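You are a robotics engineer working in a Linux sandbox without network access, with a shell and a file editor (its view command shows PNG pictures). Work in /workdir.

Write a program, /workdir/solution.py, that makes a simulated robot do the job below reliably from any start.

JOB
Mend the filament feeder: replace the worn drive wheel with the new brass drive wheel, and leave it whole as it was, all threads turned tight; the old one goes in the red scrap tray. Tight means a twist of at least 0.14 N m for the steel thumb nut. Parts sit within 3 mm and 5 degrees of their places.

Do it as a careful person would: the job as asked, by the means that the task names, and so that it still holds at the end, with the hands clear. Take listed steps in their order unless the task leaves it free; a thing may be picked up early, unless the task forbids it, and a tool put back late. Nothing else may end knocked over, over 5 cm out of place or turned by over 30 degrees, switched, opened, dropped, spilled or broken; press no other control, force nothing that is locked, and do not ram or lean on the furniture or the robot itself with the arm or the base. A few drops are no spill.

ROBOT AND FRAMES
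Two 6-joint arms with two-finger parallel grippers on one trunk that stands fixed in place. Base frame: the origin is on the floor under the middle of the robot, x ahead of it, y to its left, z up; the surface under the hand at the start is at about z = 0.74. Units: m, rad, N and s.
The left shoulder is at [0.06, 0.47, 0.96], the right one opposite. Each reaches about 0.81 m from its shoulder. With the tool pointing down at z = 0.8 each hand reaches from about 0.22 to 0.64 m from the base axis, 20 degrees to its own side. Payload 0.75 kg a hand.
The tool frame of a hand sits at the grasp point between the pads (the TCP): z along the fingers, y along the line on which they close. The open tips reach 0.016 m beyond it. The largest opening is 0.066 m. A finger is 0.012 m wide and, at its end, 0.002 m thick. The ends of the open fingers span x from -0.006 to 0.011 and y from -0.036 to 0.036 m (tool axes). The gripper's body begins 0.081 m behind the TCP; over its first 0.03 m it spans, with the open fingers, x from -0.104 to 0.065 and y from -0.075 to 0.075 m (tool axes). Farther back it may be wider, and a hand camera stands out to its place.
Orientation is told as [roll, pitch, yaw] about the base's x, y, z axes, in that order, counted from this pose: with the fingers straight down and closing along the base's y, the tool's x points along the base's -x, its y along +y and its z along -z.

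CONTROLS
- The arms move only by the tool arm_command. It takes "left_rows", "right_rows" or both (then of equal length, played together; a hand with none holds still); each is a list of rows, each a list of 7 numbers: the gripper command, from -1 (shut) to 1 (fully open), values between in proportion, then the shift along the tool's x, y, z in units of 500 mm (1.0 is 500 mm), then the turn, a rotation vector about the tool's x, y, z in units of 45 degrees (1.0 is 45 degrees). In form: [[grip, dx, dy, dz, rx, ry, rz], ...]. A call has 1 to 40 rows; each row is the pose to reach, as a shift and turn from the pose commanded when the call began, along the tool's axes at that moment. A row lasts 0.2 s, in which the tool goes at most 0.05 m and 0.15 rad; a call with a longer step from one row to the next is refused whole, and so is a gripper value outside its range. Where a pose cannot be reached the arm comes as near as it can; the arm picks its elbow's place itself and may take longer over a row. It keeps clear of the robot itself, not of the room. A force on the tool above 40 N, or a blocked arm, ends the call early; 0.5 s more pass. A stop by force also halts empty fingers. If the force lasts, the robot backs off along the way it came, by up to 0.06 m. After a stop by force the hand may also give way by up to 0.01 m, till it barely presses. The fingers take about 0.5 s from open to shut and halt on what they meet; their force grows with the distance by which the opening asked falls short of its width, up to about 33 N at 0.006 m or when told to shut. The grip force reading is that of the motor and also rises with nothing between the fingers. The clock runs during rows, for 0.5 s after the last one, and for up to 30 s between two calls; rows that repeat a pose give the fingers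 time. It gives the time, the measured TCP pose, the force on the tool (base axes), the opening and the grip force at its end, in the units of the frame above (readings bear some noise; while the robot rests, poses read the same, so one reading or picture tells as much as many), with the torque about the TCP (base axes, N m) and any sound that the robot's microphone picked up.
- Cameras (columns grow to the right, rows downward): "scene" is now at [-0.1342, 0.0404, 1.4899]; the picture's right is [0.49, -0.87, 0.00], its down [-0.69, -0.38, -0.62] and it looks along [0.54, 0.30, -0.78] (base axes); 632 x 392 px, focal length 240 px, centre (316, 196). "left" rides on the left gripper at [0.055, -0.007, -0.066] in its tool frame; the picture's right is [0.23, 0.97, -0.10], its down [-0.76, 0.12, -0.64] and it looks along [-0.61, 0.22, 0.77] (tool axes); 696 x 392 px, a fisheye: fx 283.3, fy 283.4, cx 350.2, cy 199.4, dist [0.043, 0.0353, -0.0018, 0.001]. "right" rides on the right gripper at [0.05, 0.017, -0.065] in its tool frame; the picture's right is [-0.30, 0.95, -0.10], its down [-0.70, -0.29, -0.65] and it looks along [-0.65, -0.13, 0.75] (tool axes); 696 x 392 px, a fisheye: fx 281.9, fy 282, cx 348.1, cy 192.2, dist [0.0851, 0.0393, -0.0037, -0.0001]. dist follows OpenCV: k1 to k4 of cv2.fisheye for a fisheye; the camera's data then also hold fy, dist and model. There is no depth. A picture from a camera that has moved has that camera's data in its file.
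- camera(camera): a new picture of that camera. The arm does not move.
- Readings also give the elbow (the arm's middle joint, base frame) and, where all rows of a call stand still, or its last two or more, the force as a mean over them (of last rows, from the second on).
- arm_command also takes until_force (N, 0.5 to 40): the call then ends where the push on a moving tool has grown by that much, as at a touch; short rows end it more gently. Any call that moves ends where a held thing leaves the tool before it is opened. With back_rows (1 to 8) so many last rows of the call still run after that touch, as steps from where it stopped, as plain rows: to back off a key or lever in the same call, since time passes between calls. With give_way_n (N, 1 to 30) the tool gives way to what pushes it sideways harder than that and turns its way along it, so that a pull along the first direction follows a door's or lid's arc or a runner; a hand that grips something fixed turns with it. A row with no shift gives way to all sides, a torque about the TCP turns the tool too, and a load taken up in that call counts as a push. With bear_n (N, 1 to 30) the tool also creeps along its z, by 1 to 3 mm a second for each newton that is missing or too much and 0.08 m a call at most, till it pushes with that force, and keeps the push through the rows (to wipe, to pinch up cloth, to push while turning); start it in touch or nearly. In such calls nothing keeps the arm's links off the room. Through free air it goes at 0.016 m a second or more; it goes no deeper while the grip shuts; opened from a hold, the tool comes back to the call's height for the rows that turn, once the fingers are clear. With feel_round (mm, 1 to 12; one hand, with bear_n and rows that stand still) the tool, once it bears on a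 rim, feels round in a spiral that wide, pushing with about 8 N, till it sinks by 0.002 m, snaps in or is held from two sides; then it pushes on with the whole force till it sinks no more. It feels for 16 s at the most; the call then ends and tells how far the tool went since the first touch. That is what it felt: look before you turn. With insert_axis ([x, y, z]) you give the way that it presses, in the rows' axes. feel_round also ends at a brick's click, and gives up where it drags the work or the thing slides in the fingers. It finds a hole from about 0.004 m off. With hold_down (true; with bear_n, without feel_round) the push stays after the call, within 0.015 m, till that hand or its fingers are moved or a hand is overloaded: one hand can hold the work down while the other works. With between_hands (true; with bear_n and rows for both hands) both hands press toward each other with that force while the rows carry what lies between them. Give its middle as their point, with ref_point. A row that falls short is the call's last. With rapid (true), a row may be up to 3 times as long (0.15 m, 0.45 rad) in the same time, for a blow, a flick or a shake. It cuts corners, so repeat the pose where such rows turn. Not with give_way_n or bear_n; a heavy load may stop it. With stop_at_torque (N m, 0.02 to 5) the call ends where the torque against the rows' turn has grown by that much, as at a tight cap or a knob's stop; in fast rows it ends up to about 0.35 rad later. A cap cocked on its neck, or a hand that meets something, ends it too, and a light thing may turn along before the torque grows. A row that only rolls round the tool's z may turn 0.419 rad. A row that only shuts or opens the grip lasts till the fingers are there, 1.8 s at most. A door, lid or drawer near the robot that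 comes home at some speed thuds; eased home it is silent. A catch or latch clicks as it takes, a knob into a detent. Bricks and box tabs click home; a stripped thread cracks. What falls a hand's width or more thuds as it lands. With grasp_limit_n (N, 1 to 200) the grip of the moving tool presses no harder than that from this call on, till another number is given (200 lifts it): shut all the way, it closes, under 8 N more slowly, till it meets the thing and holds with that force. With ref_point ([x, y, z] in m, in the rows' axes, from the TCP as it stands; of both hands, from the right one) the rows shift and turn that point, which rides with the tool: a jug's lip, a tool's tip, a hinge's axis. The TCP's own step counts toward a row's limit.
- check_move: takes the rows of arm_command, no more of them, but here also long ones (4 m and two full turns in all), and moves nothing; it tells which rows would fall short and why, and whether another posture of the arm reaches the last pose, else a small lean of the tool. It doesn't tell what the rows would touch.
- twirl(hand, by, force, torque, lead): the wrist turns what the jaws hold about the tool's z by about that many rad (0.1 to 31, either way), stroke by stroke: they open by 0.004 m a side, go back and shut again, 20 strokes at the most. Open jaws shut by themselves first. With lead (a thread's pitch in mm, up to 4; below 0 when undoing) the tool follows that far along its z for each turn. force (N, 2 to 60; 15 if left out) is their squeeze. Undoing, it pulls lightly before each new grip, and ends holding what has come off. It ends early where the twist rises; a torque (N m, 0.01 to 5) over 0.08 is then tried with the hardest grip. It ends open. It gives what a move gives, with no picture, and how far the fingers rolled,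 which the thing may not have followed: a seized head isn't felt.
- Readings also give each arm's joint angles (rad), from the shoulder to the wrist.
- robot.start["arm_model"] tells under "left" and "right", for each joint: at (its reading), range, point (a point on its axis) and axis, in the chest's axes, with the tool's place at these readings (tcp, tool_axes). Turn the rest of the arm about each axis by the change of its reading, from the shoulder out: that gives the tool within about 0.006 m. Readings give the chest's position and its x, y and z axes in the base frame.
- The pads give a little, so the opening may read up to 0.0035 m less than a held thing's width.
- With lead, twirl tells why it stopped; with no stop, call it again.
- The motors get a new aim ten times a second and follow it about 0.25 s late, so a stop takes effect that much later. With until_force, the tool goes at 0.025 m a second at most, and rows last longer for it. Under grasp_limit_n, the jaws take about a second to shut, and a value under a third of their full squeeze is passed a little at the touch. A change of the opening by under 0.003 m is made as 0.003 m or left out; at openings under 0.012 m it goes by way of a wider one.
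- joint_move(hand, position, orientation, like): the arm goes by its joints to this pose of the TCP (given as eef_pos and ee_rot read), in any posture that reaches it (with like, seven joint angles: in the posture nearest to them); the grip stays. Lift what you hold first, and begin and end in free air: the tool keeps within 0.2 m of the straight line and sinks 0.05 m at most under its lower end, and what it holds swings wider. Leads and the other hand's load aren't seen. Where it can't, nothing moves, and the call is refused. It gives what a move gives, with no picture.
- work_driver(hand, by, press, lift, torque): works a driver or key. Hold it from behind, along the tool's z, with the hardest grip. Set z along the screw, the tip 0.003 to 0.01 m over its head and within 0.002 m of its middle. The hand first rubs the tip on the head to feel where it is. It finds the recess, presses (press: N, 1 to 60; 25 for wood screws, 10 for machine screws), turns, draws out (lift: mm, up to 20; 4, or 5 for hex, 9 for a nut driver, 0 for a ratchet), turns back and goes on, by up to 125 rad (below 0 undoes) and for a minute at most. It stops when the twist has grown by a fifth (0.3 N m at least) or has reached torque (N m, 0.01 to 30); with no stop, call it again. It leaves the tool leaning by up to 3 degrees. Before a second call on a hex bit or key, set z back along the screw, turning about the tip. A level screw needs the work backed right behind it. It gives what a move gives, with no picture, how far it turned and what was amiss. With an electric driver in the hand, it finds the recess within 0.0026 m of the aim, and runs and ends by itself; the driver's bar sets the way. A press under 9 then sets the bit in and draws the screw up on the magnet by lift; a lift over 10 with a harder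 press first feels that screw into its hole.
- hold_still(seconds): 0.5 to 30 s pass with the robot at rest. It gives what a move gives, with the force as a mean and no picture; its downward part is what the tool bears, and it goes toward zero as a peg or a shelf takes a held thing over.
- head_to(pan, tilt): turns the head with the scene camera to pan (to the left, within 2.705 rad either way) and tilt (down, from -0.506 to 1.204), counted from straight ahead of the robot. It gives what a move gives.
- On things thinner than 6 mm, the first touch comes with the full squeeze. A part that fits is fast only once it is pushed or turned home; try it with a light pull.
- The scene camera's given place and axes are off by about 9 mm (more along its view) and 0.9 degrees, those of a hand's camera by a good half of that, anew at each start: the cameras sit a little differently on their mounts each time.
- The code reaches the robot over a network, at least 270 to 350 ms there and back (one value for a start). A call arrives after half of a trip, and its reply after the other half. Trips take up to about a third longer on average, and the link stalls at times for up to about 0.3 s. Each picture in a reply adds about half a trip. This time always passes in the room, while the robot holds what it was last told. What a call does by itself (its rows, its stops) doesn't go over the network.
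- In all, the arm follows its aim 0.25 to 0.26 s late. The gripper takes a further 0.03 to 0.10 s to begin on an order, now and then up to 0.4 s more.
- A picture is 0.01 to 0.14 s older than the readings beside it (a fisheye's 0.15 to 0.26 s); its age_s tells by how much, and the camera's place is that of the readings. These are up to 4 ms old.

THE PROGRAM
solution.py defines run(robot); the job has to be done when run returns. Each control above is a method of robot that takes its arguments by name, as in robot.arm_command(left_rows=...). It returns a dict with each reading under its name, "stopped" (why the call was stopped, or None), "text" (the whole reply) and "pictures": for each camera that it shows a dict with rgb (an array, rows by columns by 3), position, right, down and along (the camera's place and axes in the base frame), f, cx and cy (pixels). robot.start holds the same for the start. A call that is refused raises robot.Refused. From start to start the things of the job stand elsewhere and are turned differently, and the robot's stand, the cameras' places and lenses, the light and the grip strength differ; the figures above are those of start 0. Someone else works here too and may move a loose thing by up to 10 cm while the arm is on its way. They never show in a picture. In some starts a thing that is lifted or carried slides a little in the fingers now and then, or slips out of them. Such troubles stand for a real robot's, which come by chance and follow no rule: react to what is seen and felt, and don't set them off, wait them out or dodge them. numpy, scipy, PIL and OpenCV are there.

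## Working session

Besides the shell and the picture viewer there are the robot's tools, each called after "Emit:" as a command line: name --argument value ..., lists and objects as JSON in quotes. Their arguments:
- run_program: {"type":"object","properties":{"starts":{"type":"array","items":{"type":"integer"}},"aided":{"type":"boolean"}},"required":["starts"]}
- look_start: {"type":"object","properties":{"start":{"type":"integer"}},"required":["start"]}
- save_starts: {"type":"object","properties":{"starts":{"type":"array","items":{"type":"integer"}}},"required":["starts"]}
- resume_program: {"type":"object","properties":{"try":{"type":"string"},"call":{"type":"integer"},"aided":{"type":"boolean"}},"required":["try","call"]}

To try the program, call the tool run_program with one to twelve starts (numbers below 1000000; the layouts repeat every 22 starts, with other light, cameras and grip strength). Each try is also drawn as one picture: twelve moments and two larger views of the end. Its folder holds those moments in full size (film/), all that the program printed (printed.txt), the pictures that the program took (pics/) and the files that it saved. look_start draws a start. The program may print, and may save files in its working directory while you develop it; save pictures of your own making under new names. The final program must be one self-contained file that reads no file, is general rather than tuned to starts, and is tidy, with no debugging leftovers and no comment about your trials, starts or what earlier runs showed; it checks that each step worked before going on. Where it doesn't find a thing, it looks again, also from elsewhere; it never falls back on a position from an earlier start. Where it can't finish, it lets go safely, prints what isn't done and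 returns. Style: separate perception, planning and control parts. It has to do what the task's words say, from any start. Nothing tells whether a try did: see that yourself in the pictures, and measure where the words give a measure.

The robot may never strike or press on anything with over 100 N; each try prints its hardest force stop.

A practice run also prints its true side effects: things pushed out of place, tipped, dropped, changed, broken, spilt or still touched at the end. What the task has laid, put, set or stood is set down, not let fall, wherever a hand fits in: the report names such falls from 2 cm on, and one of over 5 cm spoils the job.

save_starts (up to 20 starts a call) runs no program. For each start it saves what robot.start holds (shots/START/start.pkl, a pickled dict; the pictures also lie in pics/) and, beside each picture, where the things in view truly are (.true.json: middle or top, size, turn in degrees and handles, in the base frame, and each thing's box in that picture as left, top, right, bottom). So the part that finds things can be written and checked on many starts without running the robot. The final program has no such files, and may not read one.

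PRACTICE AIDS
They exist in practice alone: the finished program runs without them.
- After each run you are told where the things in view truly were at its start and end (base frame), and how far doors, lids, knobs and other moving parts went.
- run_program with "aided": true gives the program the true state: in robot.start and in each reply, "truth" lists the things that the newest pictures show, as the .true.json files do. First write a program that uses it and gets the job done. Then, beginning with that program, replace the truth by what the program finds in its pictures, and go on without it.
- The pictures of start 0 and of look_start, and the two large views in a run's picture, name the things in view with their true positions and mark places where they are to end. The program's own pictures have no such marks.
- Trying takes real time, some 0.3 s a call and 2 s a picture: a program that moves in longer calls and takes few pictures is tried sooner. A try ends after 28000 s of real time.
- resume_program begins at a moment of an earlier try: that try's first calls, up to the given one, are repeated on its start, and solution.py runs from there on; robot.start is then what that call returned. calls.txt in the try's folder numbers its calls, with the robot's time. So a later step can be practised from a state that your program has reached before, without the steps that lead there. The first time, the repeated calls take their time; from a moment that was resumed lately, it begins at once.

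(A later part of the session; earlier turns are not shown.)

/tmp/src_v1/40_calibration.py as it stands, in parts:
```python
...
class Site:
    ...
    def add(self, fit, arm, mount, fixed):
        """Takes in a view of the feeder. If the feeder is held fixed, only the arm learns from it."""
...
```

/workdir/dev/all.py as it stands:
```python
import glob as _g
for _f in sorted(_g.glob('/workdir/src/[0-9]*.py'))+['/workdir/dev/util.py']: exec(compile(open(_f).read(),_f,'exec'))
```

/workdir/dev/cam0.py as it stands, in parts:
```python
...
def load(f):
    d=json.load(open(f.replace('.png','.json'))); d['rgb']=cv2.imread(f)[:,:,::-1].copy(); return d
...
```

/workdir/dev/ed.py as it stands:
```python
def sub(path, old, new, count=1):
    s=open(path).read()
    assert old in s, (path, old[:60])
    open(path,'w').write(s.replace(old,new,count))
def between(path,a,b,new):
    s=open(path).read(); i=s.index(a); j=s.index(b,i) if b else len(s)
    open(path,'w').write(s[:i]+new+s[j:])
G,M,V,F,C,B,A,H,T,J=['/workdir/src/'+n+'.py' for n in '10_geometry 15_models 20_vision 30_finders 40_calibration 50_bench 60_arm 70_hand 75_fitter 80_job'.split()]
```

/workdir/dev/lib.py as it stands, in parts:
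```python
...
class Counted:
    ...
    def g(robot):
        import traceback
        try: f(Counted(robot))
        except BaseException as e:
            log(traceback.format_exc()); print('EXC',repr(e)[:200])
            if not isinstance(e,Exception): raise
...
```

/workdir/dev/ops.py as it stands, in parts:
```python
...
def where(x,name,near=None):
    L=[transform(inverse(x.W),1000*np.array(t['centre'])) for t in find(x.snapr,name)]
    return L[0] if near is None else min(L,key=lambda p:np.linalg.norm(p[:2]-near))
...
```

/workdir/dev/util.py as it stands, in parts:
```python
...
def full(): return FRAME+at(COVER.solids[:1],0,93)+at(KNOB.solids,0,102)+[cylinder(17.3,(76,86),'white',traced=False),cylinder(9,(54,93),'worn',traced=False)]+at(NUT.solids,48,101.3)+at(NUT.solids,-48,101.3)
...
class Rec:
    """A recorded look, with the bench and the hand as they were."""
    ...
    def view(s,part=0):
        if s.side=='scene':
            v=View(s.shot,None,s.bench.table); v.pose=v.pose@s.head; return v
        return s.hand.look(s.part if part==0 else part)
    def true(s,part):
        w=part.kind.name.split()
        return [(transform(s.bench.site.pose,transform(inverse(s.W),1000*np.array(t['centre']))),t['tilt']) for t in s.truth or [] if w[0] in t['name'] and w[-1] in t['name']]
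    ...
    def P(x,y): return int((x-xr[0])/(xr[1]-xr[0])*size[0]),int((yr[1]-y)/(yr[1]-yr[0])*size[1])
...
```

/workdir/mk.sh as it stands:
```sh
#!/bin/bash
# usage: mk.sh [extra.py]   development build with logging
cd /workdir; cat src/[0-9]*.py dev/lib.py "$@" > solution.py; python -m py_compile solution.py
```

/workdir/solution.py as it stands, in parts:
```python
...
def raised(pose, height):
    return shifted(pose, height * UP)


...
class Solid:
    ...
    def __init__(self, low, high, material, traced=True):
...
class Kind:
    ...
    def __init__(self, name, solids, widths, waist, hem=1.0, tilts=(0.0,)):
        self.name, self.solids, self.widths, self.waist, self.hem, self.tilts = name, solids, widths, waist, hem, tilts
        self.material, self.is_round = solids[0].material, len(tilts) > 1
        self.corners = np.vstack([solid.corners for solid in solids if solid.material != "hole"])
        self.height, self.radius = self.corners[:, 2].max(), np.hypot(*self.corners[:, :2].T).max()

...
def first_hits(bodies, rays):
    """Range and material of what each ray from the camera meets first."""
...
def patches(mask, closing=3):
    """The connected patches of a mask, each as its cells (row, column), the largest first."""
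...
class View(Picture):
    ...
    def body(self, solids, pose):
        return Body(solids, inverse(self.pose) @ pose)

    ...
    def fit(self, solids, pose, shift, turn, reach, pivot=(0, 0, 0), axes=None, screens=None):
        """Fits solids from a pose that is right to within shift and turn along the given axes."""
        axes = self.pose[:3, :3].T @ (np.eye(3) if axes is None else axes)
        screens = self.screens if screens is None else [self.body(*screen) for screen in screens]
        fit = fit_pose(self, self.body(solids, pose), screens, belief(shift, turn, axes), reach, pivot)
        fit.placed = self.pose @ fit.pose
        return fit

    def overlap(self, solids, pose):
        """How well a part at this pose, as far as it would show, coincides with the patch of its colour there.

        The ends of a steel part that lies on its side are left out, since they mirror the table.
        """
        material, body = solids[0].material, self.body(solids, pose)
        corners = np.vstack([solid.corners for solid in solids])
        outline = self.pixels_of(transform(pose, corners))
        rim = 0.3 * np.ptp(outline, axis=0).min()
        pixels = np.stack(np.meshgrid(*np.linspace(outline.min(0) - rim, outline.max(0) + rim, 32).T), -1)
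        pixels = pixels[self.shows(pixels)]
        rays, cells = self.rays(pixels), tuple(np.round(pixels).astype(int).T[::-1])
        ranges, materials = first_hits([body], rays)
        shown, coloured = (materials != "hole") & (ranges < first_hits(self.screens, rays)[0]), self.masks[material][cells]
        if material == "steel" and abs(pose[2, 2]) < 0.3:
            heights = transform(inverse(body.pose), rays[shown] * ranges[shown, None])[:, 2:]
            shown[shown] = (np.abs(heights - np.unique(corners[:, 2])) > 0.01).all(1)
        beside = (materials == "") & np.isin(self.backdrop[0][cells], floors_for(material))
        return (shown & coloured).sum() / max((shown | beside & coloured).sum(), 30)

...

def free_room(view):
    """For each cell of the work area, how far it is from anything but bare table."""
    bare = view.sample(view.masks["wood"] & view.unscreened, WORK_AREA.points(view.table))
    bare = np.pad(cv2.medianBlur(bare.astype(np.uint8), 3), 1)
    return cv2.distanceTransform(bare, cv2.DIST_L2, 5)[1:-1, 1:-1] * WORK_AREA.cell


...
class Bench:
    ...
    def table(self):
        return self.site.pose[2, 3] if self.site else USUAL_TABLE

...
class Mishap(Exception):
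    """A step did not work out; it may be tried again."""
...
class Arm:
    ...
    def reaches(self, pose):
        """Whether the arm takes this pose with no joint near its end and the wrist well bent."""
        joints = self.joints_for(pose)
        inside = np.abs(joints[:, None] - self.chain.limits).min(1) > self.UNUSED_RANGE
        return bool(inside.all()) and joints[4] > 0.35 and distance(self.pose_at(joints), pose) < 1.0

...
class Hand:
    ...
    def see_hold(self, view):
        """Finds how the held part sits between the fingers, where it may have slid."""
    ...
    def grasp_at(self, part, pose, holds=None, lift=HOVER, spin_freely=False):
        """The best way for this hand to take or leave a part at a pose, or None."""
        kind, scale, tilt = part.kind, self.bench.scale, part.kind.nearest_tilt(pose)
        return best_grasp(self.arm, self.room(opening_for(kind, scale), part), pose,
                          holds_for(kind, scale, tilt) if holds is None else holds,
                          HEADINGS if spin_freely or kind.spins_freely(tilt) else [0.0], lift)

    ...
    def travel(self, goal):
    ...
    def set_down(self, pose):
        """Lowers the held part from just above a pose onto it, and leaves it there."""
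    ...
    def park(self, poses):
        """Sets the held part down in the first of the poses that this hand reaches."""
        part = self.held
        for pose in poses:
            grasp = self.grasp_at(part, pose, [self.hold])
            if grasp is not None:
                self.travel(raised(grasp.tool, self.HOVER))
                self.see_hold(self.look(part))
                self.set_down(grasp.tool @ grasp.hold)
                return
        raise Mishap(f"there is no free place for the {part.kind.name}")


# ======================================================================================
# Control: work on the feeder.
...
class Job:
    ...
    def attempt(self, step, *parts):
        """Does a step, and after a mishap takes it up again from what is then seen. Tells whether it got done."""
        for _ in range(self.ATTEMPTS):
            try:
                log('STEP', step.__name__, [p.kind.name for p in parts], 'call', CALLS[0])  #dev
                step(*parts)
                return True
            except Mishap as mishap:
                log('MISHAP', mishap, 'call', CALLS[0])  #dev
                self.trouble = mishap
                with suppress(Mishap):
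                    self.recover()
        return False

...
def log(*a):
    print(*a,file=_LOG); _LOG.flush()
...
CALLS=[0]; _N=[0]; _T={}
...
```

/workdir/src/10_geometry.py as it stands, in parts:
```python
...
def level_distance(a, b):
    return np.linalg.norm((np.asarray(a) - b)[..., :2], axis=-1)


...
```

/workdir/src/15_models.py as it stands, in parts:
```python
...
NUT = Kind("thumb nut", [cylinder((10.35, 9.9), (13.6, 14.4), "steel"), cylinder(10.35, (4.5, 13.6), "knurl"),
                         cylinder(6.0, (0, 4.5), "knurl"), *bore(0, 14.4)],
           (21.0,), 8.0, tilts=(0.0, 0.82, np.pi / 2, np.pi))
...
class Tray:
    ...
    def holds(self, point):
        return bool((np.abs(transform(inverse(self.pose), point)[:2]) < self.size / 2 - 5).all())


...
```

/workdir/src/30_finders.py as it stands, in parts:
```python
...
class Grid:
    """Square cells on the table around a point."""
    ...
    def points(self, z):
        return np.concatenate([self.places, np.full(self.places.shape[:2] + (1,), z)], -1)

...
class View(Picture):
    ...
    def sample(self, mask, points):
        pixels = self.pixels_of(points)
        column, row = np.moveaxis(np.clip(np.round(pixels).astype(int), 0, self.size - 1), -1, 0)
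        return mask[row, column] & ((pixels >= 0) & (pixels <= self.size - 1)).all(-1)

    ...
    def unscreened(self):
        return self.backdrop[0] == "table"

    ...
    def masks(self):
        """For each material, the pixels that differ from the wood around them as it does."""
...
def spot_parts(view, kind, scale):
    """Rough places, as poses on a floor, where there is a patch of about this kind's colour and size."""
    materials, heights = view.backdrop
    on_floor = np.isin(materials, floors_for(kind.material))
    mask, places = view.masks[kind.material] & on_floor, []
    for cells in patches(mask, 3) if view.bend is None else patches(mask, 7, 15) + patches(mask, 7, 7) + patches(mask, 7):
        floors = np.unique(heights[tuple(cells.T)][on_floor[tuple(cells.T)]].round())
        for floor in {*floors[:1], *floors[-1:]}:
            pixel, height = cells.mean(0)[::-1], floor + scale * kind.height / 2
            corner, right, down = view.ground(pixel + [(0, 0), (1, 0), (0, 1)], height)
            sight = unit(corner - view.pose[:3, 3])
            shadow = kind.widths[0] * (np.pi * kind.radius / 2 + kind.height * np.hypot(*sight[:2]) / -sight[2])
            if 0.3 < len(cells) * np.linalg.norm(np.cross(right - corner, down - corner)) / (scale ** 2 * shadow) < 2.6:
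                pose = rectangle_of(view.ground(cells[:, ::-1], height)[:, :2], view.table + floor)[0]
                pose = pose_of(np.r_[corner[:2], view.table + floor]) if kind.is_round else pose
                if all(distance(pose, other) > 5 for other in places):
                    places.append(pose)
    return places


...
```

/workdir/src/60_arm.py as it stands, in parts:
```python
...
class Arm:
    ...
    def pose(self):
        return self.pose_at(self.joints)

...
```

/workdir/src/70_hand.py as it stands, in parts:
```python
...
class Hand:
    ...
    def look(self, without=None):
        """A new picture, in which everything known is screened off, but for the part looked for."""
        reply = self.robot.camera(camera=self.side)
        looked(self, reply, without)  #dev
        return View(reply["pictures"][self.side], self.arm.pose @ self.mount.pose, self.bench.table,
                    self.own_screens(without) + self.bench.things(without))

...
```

```bash
cd /workdir && sed -n 30,200p src/10_geometry.py; cat src/20_vision.py src/40_calibration.py
```

```text
def pose_of(position=(0, 0, 0), axes=None):
    pose = np.eye(4)
    pose[:3, 3] = position
    if axes is not None:
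        pose[:3, :3] = axes
    return pose


def inverse(pose):
    return pose_of(-pose[:3, :3].T @ pose[:3, 3], pose[:3, :3].T)


def transform(pose, points):
    return np.asarray(points, float) @ pose[:3, :3].T + pose[:3, 3]


def shifted(pose, shift):
    return pose_of(pose[:3, 3] + shift, pose[:3, :3])


def raised(pose, height):
    return shifted(pose, height * UP)


def turned(pose, vector, pivot):
    """The pose after a rotation about a point."""
    turn = rotation(vector)
    return pose_of(turn @ (pose[:3, 3] - pivot) + pivot, turn @ pose[:3, :3])


def angle_between(a, b):
    return float(np.arccos(np.clip(unit(a) @ unit(b), -1, 1)))


def tilt_of(pose):
    return angle_between(pose[:3, 2], UP)


def turn_between(a, b):
    """Rotation vector of the shortest turn from direction a to direction b."""
    return unit(np.cross(a, b)) * angle_between(a, b)


def wrapped(angle, period=2 * np.pi):
    return (angle + period / 2) % period - period / 2


def heading_of(vector):
    return float(np.arctan2(vector[1], vector[0]))


def direction(heading):
    return np.array([np.cos(heading), np.sin(heading), 0.0])


def level_distance(a, b):
    return np.linalg.norm((np.asarray(a) - b)[..., :2], axis=-1)


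def pose_between(a, b, share):
    turn = rotation_vector(b[:3, :3] @ a[:3, :3].T)
    return pose_of(a[:3, 3] + share * (b[:3, 3] - a[:3, 3]), rotation(share * turn) @ a[:3, :3])


def pose_gap(a, b):
    """Shift and rotation vector that lead from pose a to pose b."""
    return np.r_[b[:3, 3] - a[:3, 3], rotation_vector(b[:3, :3] @ a[:3, :3].T)]


def distance(a, b):
    """How far apart two poses are, a radian counting as 100 mm."""
    return float(np.linalg.norm(pose_gap(a, b) * [1, 1, 1, 100, 100, 100]))


def poses_along(a, b, step, turn_step=0.11):
    gap = pose_gap(a, b)
    count = max(1, int(np.ceil(max(np.linalg.norm(gap[:3]) / step, np.linalg.norm(gap[3:]) / turn_step))))
    return [pose_between(a, b, (k + 1) / count) for k in range(count)]


class Solid:
    """A convex solid between two rings of corners, each counter-clockwise seen from +z."""

    def __init__(self, low, high, material, traced=True):
        n = len(low)
        self.material, self.traced = material, traced
        self.corners = np.vstack([low, high]).astype(float)
        low, high = self.corners[:n], self.corners[n:]
        i = np.arange(n)
        j = (i + 1) % n
        sides = unit(np.cross(high[j] - low[i], high[i] - low[j]))
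        caps = unit([-np.cross(low, low[j]).sum(0), np.cross(high, high[j]).sum(0)])
        self.normals = np.vstack([sides, caps])
        self.offsets = (self.normals @ self.corners.T).max(1)
        self.edges = np.vstack([np.c_[i, j], np.c_[i + n, j + n], np.c_[j, j + n]])
        self.faces = np.vstack([np.c_[i, np.full(n, n)], np.c_[i, np.full(n, n + 1)], np.c_[i, j]])
        self.middle = self.corners.mean(0)
        self.radius = np.linalg.norm(self.corners - self.middle, axis=1).max()

    def silhouette(self, eye):
        facing = self.normals @ eye > self.offsets
        return self.edges[facing[self.faces[:, 0]] != facing[self.faces[:, 1]]]

    def ranges(self, eye, rays):
        """How far each unit ray from the eye runs before it meets the solid (inf for a miss)."""
        out = np.full(len(rays), np.inf)
        to_middle = self.middle - eye
        near = to_middle @ to_middle - (rays @ to_middle) ** 2 < self.radius ** 2
        if near.any():
            slope = rays[near] @ self.normals.T
            reach = (self.offsets - self.normals @ eye) / np.where(np.abs(slope) < 1e-9, 1e-9, slope)
            enter = np.where(slope < 0, reach, -np.inf).max(1)
            leave = np.where(slope >= 0, reach, np.inf).min(1)
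            out[near] = np.where((enter < leave) & (leave > 0), enter, np.inf)
        return out

    def distances(self, points):
        """At least so far is each point from the solid; negative inside it."""
        return (points @ self.normals.T - self.offsets).max(1)


def prism(polygon, bottom, top, material, traced=True):
    polygon = np.asarray(polygon, float)
    ones = np.ones((len(polygon), 1))
    return Solid(np.hstack([polygon, bottom * ones]), np.hstack([polygon, top * ones]), material, traced)


def box(x, y, z, material, traced=True):
    return prism([(x[0], y[0]), (x[1], y[0]), (x[1], y[1]), (x[0], y[1])], z[0], z[1], material, traced)


def cylinder(radius, z, material, at=(0, 0), traced=True):
    """An upright cylinder or, with a radius for each end, a cone."""
    sides = 16 if np.max(radius) < 5 else 32
    angles = np.arange(sides) * 2 * np.pi / sides
    circle = np.c_[np.cos(angles), np.sin(angles)] / np.cos(np.pi / sides) ** (2 / 3)
    rings = [np.c_[r * circle + at, np.full(sides, height)] for r, height in zip(np.broadcast_to(radius, 2), z)]
    return Solid(*rings, material, traced)


# ======================================================================================
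# Perception: fitting solid models to the edges of a picture.
# ======================================================================================

class Picture:
    """One picture with its lens."""

    def __init__(self, shot):
        self.rgb = cv2.GaussianBlur(np.asarray(shot["rgb"], np.float32), (0, 0), 0.6)
        self.focal = np.array([shot["f"], shot.get("fy", shot["f"])])
        self.centre = np.array([shot["cx"], shot["cy"]])
        self.bend = np.array(shot["dist"], float) if shot.get("model") == "fisheye" else None
        axes = Rotation.from_matrix(np.array([shot["right"], shot["down"], shot["along"]]).T).as_matrix()
        self.told_pose = pose_of(1000 * np.array(shot["position"], float), axes)
        self.size = np.array(self.rgb.shape[1::-1])

    def _bent(self, angle):
        if self.bend is None:
            return np.tan(np.minimum(angle, 1.5))
        k, a2 = self.bend, np.minimum(angle, 1.5) ** 2
        return angle * (1 + a2 * (k[0] + a2 * (k[1] + a2 * (k[2] + a2 * k[3]))))

    def project(self, points):
        side = np.hypot(points[..., 0], points[..., 1]) + 1e-9
        scale = self._bent(np.arctan2(side, points[..., 2])) / side
        return points[..., :2] * scale[..., None] * self.focal + self.centre

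    def rays(self, pixels):
        flat = (np.asarray(pixels, float) - self.centre) / self.focal
        radius = np.linalg.norm(flat, axis=-1, keepdims=True) + 1e-9
        table = np.linspace(0, 1.45, 600)
        angle = np.interp(radius, self._bent(table), table)
        return np.concatenate([flat / radius * np.sin(angle), np.cos(angle)], -1)

    def shows(self, pixels, margin=4):
        inside = ((pixels >= margin) & (pixels <= self.size - 1 - margin)).all(-1)
        return inside & (self.rays(pixels)[..., 2] > 0.45)

    def colours(self, pixels):
        pixels = np.asarray(pixels, np.float32)
        grid = pixels.reshape(len(pixels), -1, 2)
        out = cv2.remap(self.rgb, grid, None, cv2.INTER_CUBIC, borderMode=cv2.BORDER_REPLICATE)
        return np.maximum(out, 0).reshape(pixels.shape[:-1] + (3,))


def tints(rgb):
    """Measures that are high on each of the materials that colour or darkness tells apart."""
    r, g, b = np.moveaxis(np.log(rgb + 12.0), -1, 0)
    warm, dark = (r + g) / 2 - b, -(r + g + b) / 3
    return {"hole": dark, "blue": b - r, "red": r - g, "yellow": warm, "brass": warm, "dark": dark,
            "finger": -np.maximum(np.maximum(r, g), b)}


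class Body:
    """Solids with their pose in the camera's frame."""

    def __init__(self, solids, pose):
        self.solids, self.pose = solids, pose


def first_hits(bodies, rays):
    """Range and material of what each ray from the camera meets first."""
    ranges = np.full(len(rays), np.inf)
    materials = np.full(len(rays), "", dtype="U8")
    for body in bodies:
        eye, local = inverse(body.pose)[:3, 3], rays @ body.pose[:3, :3]
        for solid in body.solids:
            reach = solid.ranges(eye, local)
            nearer = reach < ranges - 1e-3
            ranges[nearer], materials[nearer] = reach[nearer], solid.material
    return ranges, materials


class Outline:
    """Points on the visible outline of a body, and the edges that the picture has across it."""

    STEP = 0.5

    def __init__(self, picture, body, others=(), spacing=4.0):
        self.picture = picture
        eye = inverse(body.pose)[:3, 3]
        starts, ends, middles, self.source = [], [], [], []
        for index, solid in enumerate(body.solids):
            if solid.traced:
                edges = solid.silhouette(eye)
                starts.append(solid.corners[edges[:, 0]])
                ends.append(solid.corners[edges[:, 1]])
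                middles.append(np.tile(solid.middle, (len(edges), 1)))
                self.source.append(np.c_[np.full(len(edges), index), edges])
        starts, ends, middles = np.vstack(starts), np.vstack(ends), np.vstack(middles)

        def pixels_of(points):
            return picture.project(transform(body.pose, points))

        lengths = np.minimum(np.linalg.norm(pixels_of(ends) - pixels_of(starts), axis=1), 600)
        total = np.r_[0, np.cumsum(lengths)]
        marks = np.arange(spacing / 2, total[-1], spacing)
        edge = np.searchsorted(total, marks) - 1
        share = ((marks - total[edge]) / lengths[edge])[:, None]
        points = starts[edge] + share * (ends - starts)[edge]
        pixels = pixels_of(points)
        along = unit(pixels_of(points + 0.05 * unit(ends - starts)[edge]) - pixels)
        normals = np.c_[along[:, 1], -along[:, 0]]
        inward = pixels_of(points + 0.05 * unit(middles[edge] - points)) - pixels
        normals *= -np.sign((normals * inward).sum(1))[:, None]

        bodies = [body, *others]
        seen = transform(body.pose, points)
        depth = np.linalg.norm(seen, axis=1)
        own = np.array([solid.material for solid in body.solids], dtype="U8")[np.vstack(self.source)[edge, 0]]
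        hits = [first_hits(bodies, picture.rays(pixels + k * normals)) for k in (-2.0, 0.3, 3.0)]
        keep = picture.shows(pixels) & (seen[:, 2] > 0) & (hits[1][0] > depth - 1.0) & (hits[2][0] > depth - 4.0)
        keep &= (hits[0][1] == own) & (hits[1][1] != own) & (hits[2][1] == hits[1][1])
        self.source = np.c_[np.vstack(self.source)[edge], share][keep]
        self.points, self.pixels, self.normals = points[keep], pixels[keep], normals[keep]
        self.inner, self.outer = own[keep], hits[2][1][keep]

    def __len__(self):
        return len(self.points)

    def search(self, reach):
        """Rates every place within reach (pixels) across the outline as the edge looked for."""
        side = int(round(2.0 / self.STEP))
        count = int(np.ceil(reach / self.STEP)) + side
        across = np.arange(-count, count + 1) * self.STEP
        along = np.c_[-self.normals[:, 1], self.normals[:, 0]]
        line = self.pixels[:, None] + across[:, None] * self.normals[:, None]
        rgb = np.mean([self.picture.colours(line + k * along[:, None]) for k in (-1.0, 0.0, 1.0)], 0)
        slope = np.linalg.norm(rgb[:, 2:] - rgb[:, :-2], axis=2)[:, side - 1:1 - side]
        before, after = tints(rgb[:, :-2 * side]), tints(rgb[:, 2 * side:])
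        known, change = np.zeros(len(self), bool), np.zeros_like(slope)
        for name in before:
            for materials, sign in ((self.inner, 1), (self.outer, -1)):
                rows = (materials == name) & ~known
                change[rows] = sign * (before[name] - after[name])[rows]
                known |= rows
        level = rgb[:, side:-side].mean(2) + 30
        rating = np.clip((slope / level + 0.25 * np.abs(before["yellow"] - after["yellow"]) - 0.045) / 0.12, 0, 1)
        rating *= np.where(known[:, None], np.clip((change - 0.08) / 0.25, 0, 1), 0.5)
        left, mid, right = slope[:, :-2], slope[:, 1:-1], slope[:, 2:]
        peak = (mid > left) & (mid >= right)
        fine = np.where(peak, (left - right) / (2 * np.minimum(left + right - 2 * mid, -1e-6)), 0)
        self.offsets = across[side + 1:-side - 1] + fine * self.STEP
        self.ratings = np.where(peak, rating[:, 1:-1], 0)
        return self

    def best_shift(self, reach):
        """The shift of the whole outline, within reach, that lays most of it on rated edges."""
        smooth = cv2.GaussianBlur(self.ratings.astype(np.float32), (13, 1), 2.5)
        steps = np.arange(-reach, reach + 0.1, 1.0)
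        shifts = np.array([(x, y) for x in steps for y in steps if np.hypot(x, y) <= reach])
        columns = np.round(shifts @ self.normals.T / self.STEP).astype(int) + smooth.shape[1] // 2
        votes = smooth[np.arange(len(self)), np.clip(columns, 0, smooth.shape[1] - 1)].sum(1)
        return shifts[np.argmax(votes * (1 - 0.2 * (shifts ** 2).sum(1) / reach ** 2))]

    def matches(self, expected, spread):
        """For each point, the edge near where it is expected, and a weight for it."""
        weights = self.ratings * np.exp(-0.5 * ((self.offsets - expected[:, None]) / spread) ** 2)
        rows, best = np.arange(len(self)), weights.argmax(1)
        return self.offsets[rows, best], weights[rows, best]


class Fit:
    """A pose fitted in the camera's frame, and its covariance. Placed is that pose in the base frame.

    Found are the materials of the outline's points that lie on edges, and the support is their share.
    """

    def __init__(self, pose, support=0.0, found=(), covariance=None):
        self.pose, self.support, self.found, self.count, self.placed = pose, support, list(found), len(found), None
        self.covariance = np.eye(6) * 1e4 if covariance is None else covariance


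def belief(shift, turn, axes=None):
    """Information matrix for standard deviations of shift and turn along the given axes."""
    axes = np.eye(3) if axes is None else axes
    matrix = np.zeros((6, 6))
    matrix[:3, :3] = axes @ np.diag(np.broadcast_to(shift, 3) ** -2.0) @ axes.T
    matrix[3:, 3:] = axes @ np.diag(np.broadcast_to(turn, 3) ** -2.0) @ axes.T
    return matrix


def fit_pose(picture, body, others, prior, reach, pivot=(0, 0, 0), spacing=4.0):
    """Moves a body so that its outline lies on the picture's edges.

    The body's pose is the first guess, right to within reach (pixels); prior is the information
    that the guess carries about the pivot (a point of the body) and the axes.
    """
    guess = body.pose
    body = Body(body.solids, guess)
    anchor = transform(guess, pivot)
    stages = [(reach, [4.0, 3.0, 2.5]), (6, [2.5, 2.0, 1.5]), (4, [1.5, 1.0, 0.8, 0.8])]
    for stage, (span, spreads) in enumerate(stages):
        outline = Outline(picture, body, others, spacing)
        if len(outline) < 8:
            return Fit(guess)
        outline.search(span + (6 if stage == 0 else 0))
        expected = np.zeros(len(outline))
        if stage == 0 and reach > 3:
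            expected = outline.normals @ outline.best_shift(reach)
        for spread in spreads:
            for _ in range(2):
                found, weights = outline.matches(expected, spread)
                seen, centre = transform(body.pose, outline.points), transform(body.pose, pivot)
                pixels = picture.project(seen)
                slope = np.stack([((picture.project(seen + 0.01 * e) - pixels) * outline.normals).sum(1) / 0.01
                                  for e in np.eye(3)], 1)
                rows = np.hstack([slope, np.cross(seen - centre, slope)])
                error = found - ((pixels - outline.pixels) * outline.normals).sum(1)
                weights = weights * spacing / (4.0 * max(spread, 1.0) ** 2)
                drift = np.r_[centre - anchor, rotation_vector(body.pose[:3, :3] @ guess[:3, :3].T)]
                information = rows.T @ (rows * weights[:, None]) + prior
                step = np.linalg.solve(information, rows.T @ (weights * error) - prior @ drift)
                body.pose = shifted(turned(body.pose, step[3:], centre), step[:3])
                expected = found - error + rows @ step
    found, weights = outline.matches(expected, 1.5)
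    hit = (np.abs(found - expected) < 1.2) & (weights > 0.1)
    return Fit(body.pose, float(hit.mean()), outline.inner[hit], np.linalg.inv(information))


# ======================================================================================
# Perception: where the hand's camera sits, and where the feeder stands.
# ======================================================================================

class Sighting:
    """A pose fitted in the camera's frame, with the weights for comparing it to a prediction."""

    def __init__(self, fit, pivot, shift, turn, **notes):
        self.pose, self.pivot = fit.pose, np.array(pivot, float)
        covariance = 2 * fit.covariance + np.diag([shift ** 2] * 3 + [turn ** 2] * 3)
        self.weights = np.linalg.cholesky(np.linalg.inv(covariance)).T
        self.__dict__.update(notes)

    def misfit(self, pose):
        return self.weights @ np.r_[transform(pose, self.pivot) - transform(self.pose, self.pivot),
                                    rotation_vector(pose[:3, :3] @ self.pose[:3, :3].T)]


class Mount:
    """The pose of a hand's camera in the tool frame, found from the fingers that it sees."""

    def __init__(self, start, hand):
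        axes = Rotation.from_euler("xyz", start[hand + "_ee_rot"]).as_matrix() @ TOOL_DOWN
        tool = pose_of(1000 * np.array(start[hand + "_eef_pos"]), axes)
        self.told = inverse(tool) @ Picture(start["pictures"][hand]).told_pose
        self.change, self.sightings = np.zeros(6), []

    @property
    def pose(self):
        return self.changed(self.change)

    def see_fingers(self, picture, gap):
        fits = [fit_pose(picture, Body(finger_solids(gap), shifted(inverse(self.told), (0, 0, depth))), [],
                         belief(8.0, 0.006), 50) for depth in range(-20, 21, 5)]
        best = max(fits, key=lambda fit: fit.support * (fit.count > 40))
        if best.support > 0.7:
            self.sightings.append(Sighting(best, (0, 0, 0), 0.4, 0.02))
            self.change = least_squares(self.misfit, self.change).x

    def changed(self, change):
        return self.told @ pose_of(change[:3], rotation(change[3:] / 1000))

    def misfit(self, change):
        fingers = inverse(self.changed(change))
        return np.concatenate([change / (5, 5, 10, 6, 6, 6)] + [seen.misfit(fingers) for seen in self.sightings])


class Site:
    """The feeder's pose and scale, found together with the errors of an arm and of its camera's mount."""

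    PIVOT = np.array([0.0, 0.0, 70.0])
    BIAS_SPREAD = np.array([15, 15, 15, 60, 60, 60.0])

    def __init__(self, pose):
        self.pose, self.scale, self.sightings = pose, USUAL_SCALE, {}

    def add(self, fit, arm, mount, fixed):
        """Takes in a view of the feeder. If the feeder is held fixed, only the arm learns from it."""
        sightings = self.sightings.setdefault(arm.hand, [])
        sightings.append(Sighting(fit, self.scale * self.PIVOT, 0.35, 0.003, scale=self.scale, joints=arm.joints))
        before = np.r_[100 * self.scale, self.pose[:3, 3], 100 * heading_of(self.pose[:3, 0])]
        as_read = arm.chain.forward(sightings[0].joints)[0][:3, 3]

        def misfit(state):
            site, bias, offset, change = np.split(state, [5, 11, 14])
            tools = [shifted(arm.chain.forward(seen.joints + bias / 1000)[0], offset) for seen in sightings]
            errors = [(site - before) / 0.02 if fixed else [(site[0] - 100 * USUAL_SCALE) / 5],
                      bias / self.BIAS_SPREAD, (tools[0][:3, 3] - as_read) / 5, mount.misfit(change)]
            feeder, camera = pose_of(site[1:4], rotation(site[4] / 100 * UP)), mount.changed(change)
            for seen, tool in zip(sightings, tools):
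                expected = inverse(tool @ camera) @ feeder
                expected[:3, 3] *= 100 * seen.scale / site[0]
                errors.append(seen.misfit(expected))
            return np.concatenate(errors)

        state = np.r_[before, 1000 * arm.bias, arm.offset, mount.change]
        state = least_squares(misfit, state, loss="soft_l1", f_scale=2.0, x_scale="jac", max_nfev=12).x
        site, bias, arm.offset, mount.change = np.split(state, [5, 11, 14])
        arm.bias = bias / 1000
        if not fixed:
            self.scale, self.pose = site[0] / 100, pose_of(site[1:4], rotation(site[4] / 100 * UP))
        log('  site', arm.hand, 'k %.3f' % self.scale, site[1:].round(1), 'b', bias.round(), 'M', mount.change.round(1), 'res', misfit(state)[-6:].round(1), 'sup %.2f' % fit.support)  #dev
```

```bash
cd /workdir && cat > /tmp/a.py <<'E'
exec(open('dev/all.py').read())
for d in sorted(glob.glob('runs/03[0-3]_start*')):
    last={}; touched=False
    for f in sorted(glob.glob(d+'/v*.pk'))[:70]:
        x=pickle.load(open(f,'rb'))
        if x['parts'][6][0]=='hand': touched=True
        for t in x['truth'] or []:
            n=t['name']
            if n in('red scrap tray','leaflet') or n=='brass drive wheel' and not touched:
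                c=1000*np.array(t['centre'])
                if n in last and np.linalg.norm(c-last[n][0])>8: print(d[5:],n,last[n][0],'->',c,'calls',last[n][1],x['call'])
                last[n]=c,x['call']
E
python /tmp/a.py
```

```text
030_start6 red scrap tray [ 409. -256.  745.] -> [ 413. -263.  745.] calls 298 304
```

```bash
cd /workdir && cat > /tmp/a.py <<'E'
exec(open('dev/all.py').read())
VERBOSE=False
for d in sorted(glob.glob('runs/03[0-1]_start*')):
    seen=set(); sh=[]
    for f in sorted(glob.glob(d+'/v*.pk')):
        r=Rec(f)
        if r.W is None or not r.site: continue
        for i,p in enumerate(r.bench.parts):
            if p.place=='loose' and i not in seen:
                T=r.true(p)
                if len(T)==(2 if p.kind is NUT else 1) and min(level_distance(t[0],p.pose[:3,3]) for t in T)>12: seen.add(i); print(f[5:],p.kind.name,p.pose[:3,3].round(),[t[0].round() for t in T])
        if r.side!='scene' and r.held is not None and r.tool[2,3]<r.bench.table+80 and not r.bench.tray.holds(r.tool[:3,3]):
            p=r.bench.parts[r.held]; v=r.hand.look(); c=(r.tool@r.hold)[:3,3]; g=Grid(c[:2],p.kind.radius+20,2.0); P=g.points(v.table+4); P=P[level_distance(P,c)<p.kind.radius+20]
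            clear=cv2.erode(v.unscreened.astype(np.uint8),np.ones((13,13)))>0
            m=(v.masks['red']|v.masks['brass']|v.masks['steel'])&clear
            sh.append('%d/%d'%(4*v.sample(m,P).sum(),4*v.sample(clear,P).sum()))
    print(d[5:],*sh)
E
python /tmp/a.py
```

```text
030_start1 0/2120 0/1896 0/2196 0/5584 0/2260 0/1932
030_start12/v029.pk worn drive wheel [316.   8. 738.] [array([300., -62., 748.])]
030_start12 0/1992 0/1732 0/2000 0/6096 0/2048 0/1704
030_start13 0/2160 0/1836 0/1828 0/5996 0/2296 0/1784 0/1684
030_start17 0/2124 0/1800 0/2116 0/5864 0/2320 0/1788
030_start4/v040.pk cover [537. 265. 736.] [array([557., 261., 737.])]
030_start4 0/1868 0/1816 0/1812 0/2100 0/1776
030_start5 0/2140 0/1720 0/2372 0/4628 0/2316 0/2204
030_start6 0/2384 0/2096 0/2664 0/6096 0/2708 0/2124
030_start9 0/2552 0/1976 0/2808 0/8112 0/2892
031_start0 0/2052 0/1908 0/1868 0/2168
031_start2 0/1756 0/1664 0/1992 0/3580 0/1772 0/1596
031_start4/v051.pk thumb nut [492. 328. 733.] [array([486., 219., 840.]), array([507., 388., 740.])]
031_start4 0/1932 0/1816 0/1796 0/4268 0/2136 0/1844
031_start6 0/2372 0/2068 0/2620 0/6148 0/2816 0/2144
031_start7 0/2304 0/1900 0/2708 0/5484 0/2768 0/2124 0/1608
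031_start8 0/1804 0/1616 0/1608 0/4036 0/1976
```

```bash
cd /workdir && cat > /tmp/e.py <<'E'
exec(open('dev/ed.py').read())
sub(F,'''def free_room(view):''','''def is_bare(view, point, radius):
    """Whether a close view shows nothing unknown on the table around a point."""
    grid = Grid(point[:2], radius, 2.0)
    points = grid.points(view.table + 4)
    open_table = cv2.erode(view.unscreened.astype(np.uint8), np.ones((13, 13))) > 0
    strange = (view.masks["red"] | view.masks["brass"] | view.masks["steel"]) & open_table
    return view.sample(strange, points[level_distance(points, point) < radius]).sum() * grid.cell ** 2 < 120


def free_room(view):''')
sub(H,'''        """Sets the held part down in the first of the poses that this hand reaches."""
        part = self.held
        for pose in poses:
            grasp = self.grasp_at(part, pose, [self.hold])
            if grasp is not None:
                self.travel(raised(grasp.tool, self.HOVER))
                self.see_hold(self.look(part))
                self.set_down(grasp.tool @ grasp.hold)
                return
        raise Mishap(f"there is no free place for the {part.kind.name}")
''','''        """Sets the held part down in the first of the poses that this hand reaches."""
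        part = self.held
        grasp = next(filter(None, (self.grasp_at(part, pose, [self.hold]) for pose in poses)), None)
        if grasp is None:
            raise Mishap(f"there is no free place for the {part.kind.name}")
        pose = grasp.tool @ grasp.hold
        self.travel(raised(grasp.tool, self.HOVER))
        self.see_hold(self.look(part))
        if not is_bare(self.look(), pose[:3, 3], part.kind.radius + 20):
            self.bench.taken_spots.append((pose[:3, 3], 15))
            raise Mishap(f"the place meant for the {part.kind.name} is no longer free")
        self.set_down(pose)
''')
sub(V,'''        starts, ends, middles, self.source = [], [], [], []
        for index, solid in enumerate(body.solids):
''','''        starts, ends, middles, materials = [], [], [], []
        for solid in body.solids:
''')
sub(V,'self.source.append(np.c_[np.full(len(edges), index), edges])','materials += [solid.material] * len(edges)')
sub(V,'own = np.array([solid.material for solid in body.solids], dtype="U8")[np.vstack(self.source)[edge, 0]]','own = np.array(materials, dtype="U8")[edge]')
sub(V,'        self.source = np.c_[np.vstack(self.source)[edge], share][keep]\n','')
sub(V,'''        self.ratings = np.where(peak, rating[:, 1:-1], 0)
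        return self
''','''        self.ratings = np.where(peak, rating[:, 1:-1], 0)
''')
sub(C,'''    def __init__(self, fit, pivot, shift, turn, **notes):
        self.pose, self.pivot = fit.pose, np.array(pivot, float)
''','''    def __init__(self, fit, pivot, shift, turn, scale=None, joints=None):
        self.pose, self.pivot, self.scale, self.joints = fit.pose, np.array(pivot, float), scale, joints
''')
sub(C,'        self.__dict__.update(notes)\n','')
sub(F,'''    mask, places = view.masks[kind.material] & on_floor, []
    for cells in patches(mask, 3) if view.bend is None else patches(mask, 7, 15) + patches(mask, 7, 7) + patches(mask, 7):
''','''    mask, places = view.masks[kind.material] & on_floor, []
    grains = [(3, 1)] if view.bend is None else [(7, 15), (7, 7), (7, 1)]
    for cells in (cells for grain in grains for cells in patches(mask, *grain)):
''')
sub(F,'''        shown, coloured = (materials != "hole") & (ranges < first_hits(self.screens, rays)[0]), self.masks[material][cells]
''','''        shown = (materials != "hole") & (ranges < first_hits(self.screens, rays)[0])
        coloured = self.masks[material][cells]
''')
sub(J,'except Mishap as mishap:','except (Mishap, ValueError) as mishap:')
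sub(J,"log('MISHAP', mishap, 'call', CALLS[0])  #dev","log('MISHAP', mishap, 'call', CALLS[0], __import__('traceback').format_exc() * isinstance(mishap, ValueError))  #dev")
s=open(G).read()
open(G,'w').write('''"""Mends the filament feeder: the brass drive wheel takes the place of the worn one, which goes in the scrap tray.

The hand wheel, the thumb nuts, the cover and the gear are taken off and set down on free spots of the table.
Then the wheels are changed, and everything goes back in reverse order. Each step is checked by sight or by
touch, and after a mishap it is taken up again from what is then seen.

The file runs from geometry and models through perception, planning and control to the job itself.
"""

'''+s)
E
python /tmp/e.py; cat > final.sh <<'E'
#!/bin/bash
# final build: no logging
cd /workdir; cat src/[0-9]*.py | grep -v '  #dev$' > solution.py; python -m py_compile solution.py && python dev/lint.py solution.py
E
cat > dev/lint.py <<'E'
import ast,sys,re,builtins,collections,symtable
src=open(sys.argv[1]).read(); t=ast.parse(src)
for i,l in enumerate(src.splitlines(),1):
    if len(l)>120: print('long',i,len(l))
words=collections.Counter(re.findall(r'[A-Za-z_]\w*',src))
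for n in ast.walk(t):
    name=n.name if isinstance(n,(ast.FunctionDef,ast.ClassDef)) else n.id if isinstance(n,ast.Name) and isinstance(n.ctx,ast.Store) else n.attr if isinstance(n,ast.Attribute) and isinstance(n.ctx,ast.Store) else None
    if name and words[name]==1: print('unused',name,n.lineno)
    if isinstance(n,ast.FunctionDef):
        loads={x.id for x in ast.walk(n) if isinstance(x,ast.Name) and isinstance(x.ctx,ast.Load)}
        for x in {x.id for x in ast.walk(n) if isinstance(x,ast.Name) and isinstance(x.ctx,ast.Store)}|{a.arg for a in n.args.args}:
            if x not in loads and x!='_': print('unused local',n.name,x)
top=symtable.symtable(src,'s','exec'); G={s.get_name() for s in top.get_symbols() if s.is_assigned() or s.is_imported()}
def walk(tb):
    for s in tb.get_symbols():
        if s.is_global() and s.get_name() not in G and not hasattr(builtins,s.get_name()): print('undefined',s.get_name(),tb.get_name())
    for c in tb.get_children(): walk(c)
walk(top); print(len(src.splitlines()),'lines')
E
chmod +x final.sh; ./final.sh; grep -n "wrapped(\|spacing" solution.py | cut -c1-140
```

```text
unused __len__ 433
2225 lines
83:def wrapped(angle, period=2 * np.pi):
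395:    def __init__(self, picture, body, others=(), spacing=4.0):
413:        marks = np.arange(spacing / 2, total[-1], spacing)
497:def fit_pose(picture, body, others, prior, reach, pivot=(0, 0, 0), spacing=4.0):
508:        outline = Outline(picture, body, others, spacing)
524:                weights = weights * spacing / (4.0 * max(spread, 1.0) ** 2)
1077:        twist = wrapped(heading_of(pose[:3, 1]) - np.pi / 2 - bearing)
1832:        arm, now = self.arm, wrapped(heading_of(self.arm.pose[:3, 1]) - np.pi / 2 - swing.heading)
```

Emit:
run_program --starts '[1003,1016]'

```text
start 1003: the program ran to its end; ended at 1276 s after 664 calls; force stops 0; side effects: none; picture: runs/034_start1003/film.png
truly, at the start (base frame, m): brass drive wheel middle [0.46, -0.108, 0.744], turned 159.0 degrees; white gear middle [0.531, 0.185, 0.812], turned -88.0 degrees; feeder cover middle [0.531, 0.185, 0.825], turned -88.0 degrees; steel thumb nut middle [0.529, 0.23, 0.836], turned 24.0 degrees; steel thumb nut middle [0.532, 0.14, 0.836], turned -52.0 degrees; red hand wheel middle [0.531, 0.185, 0.836], turned -88.0 degrees; worn drive wheel middle [0.531, 0.185, 0.795], turned -88.0 degrees; scrap top [0.591, -0.066, 0.738], turned 142.0 degrees; red scrap tray middle [0.591, -0.066, 0.747], turned 142.0 degrees
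truly, at the end (base frame, m): feeder cover middle [0.531, 0.185, 0.825], turned -88.0 degrees; steel thumb nut middle [0.529, 0.23, 0.835], turned 149.0 degrees; steel thumb nut middle [0.532, 0.14, 0.835], turned -39.0 degrees; red hand wheel middle [0.531, 0.185, 0.836], turned -87.0 degrees; scrap top [0.591, -0.066, 0.738], turned 142.0 degrees
The feeder is whole again with the brass drive wheel, and the worn one is in the scrap tray.

start 1016: the program ran to its end; ended at 1134 s after 546 calls; force stops 0; side effects: none; picture: runs/034_start1016/film.png
truly, at the start (base frame, m): brass drive wheel middle [0.349, 0.005, 0.744], turned -87.0 degrees; feeder cover middle [0.489, 0.171, 0.829], turned -86.0 degrees; steel thumb nut middle [0.486, 0.218, 0.84], turned -86.0 degrees; red hand wheel middle [0.489, 0.171, 0.841], turned -86.0 degrees; scrap top [0.49, -0.039, 0.737], turned -101.0 degrees; red scrap tray middle [0.49, -0.039, 0.746], turned -101.0 degrees; leaflet middle [0.674, 0.253, 0.862], turned -82.0 degrees
truly, at the end (base frame, m): feeder cover middle [0.489, 0.171, 0.829], turned -86.0 degrees; steel thumb nut middle [0.486, 0.218, 0.84], turned -130.0 degrees; steel thumb nut middle [0.492, 0.123, 0.84], turned -14.0 degrees; red hand wheel middle [0.489, 0.171, 0.841], turned -87.0 degrees; worn drive wheel middle [0.492, -0.039, 0.748], turned -97.0 degrees; scrap top [0.49, -0.039, 0.737], turned -101.0 degrees; leaflet middle [0.674, 0.253, 0.862], turned -82.0 degrees
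The feeder is whole again with the brass drive wheel, and the worn one is in the scrap tray.
```

```bash
cd /workdir && cp solution.py final_v1.py && ./mk.sh
```

```text
(no output)
```

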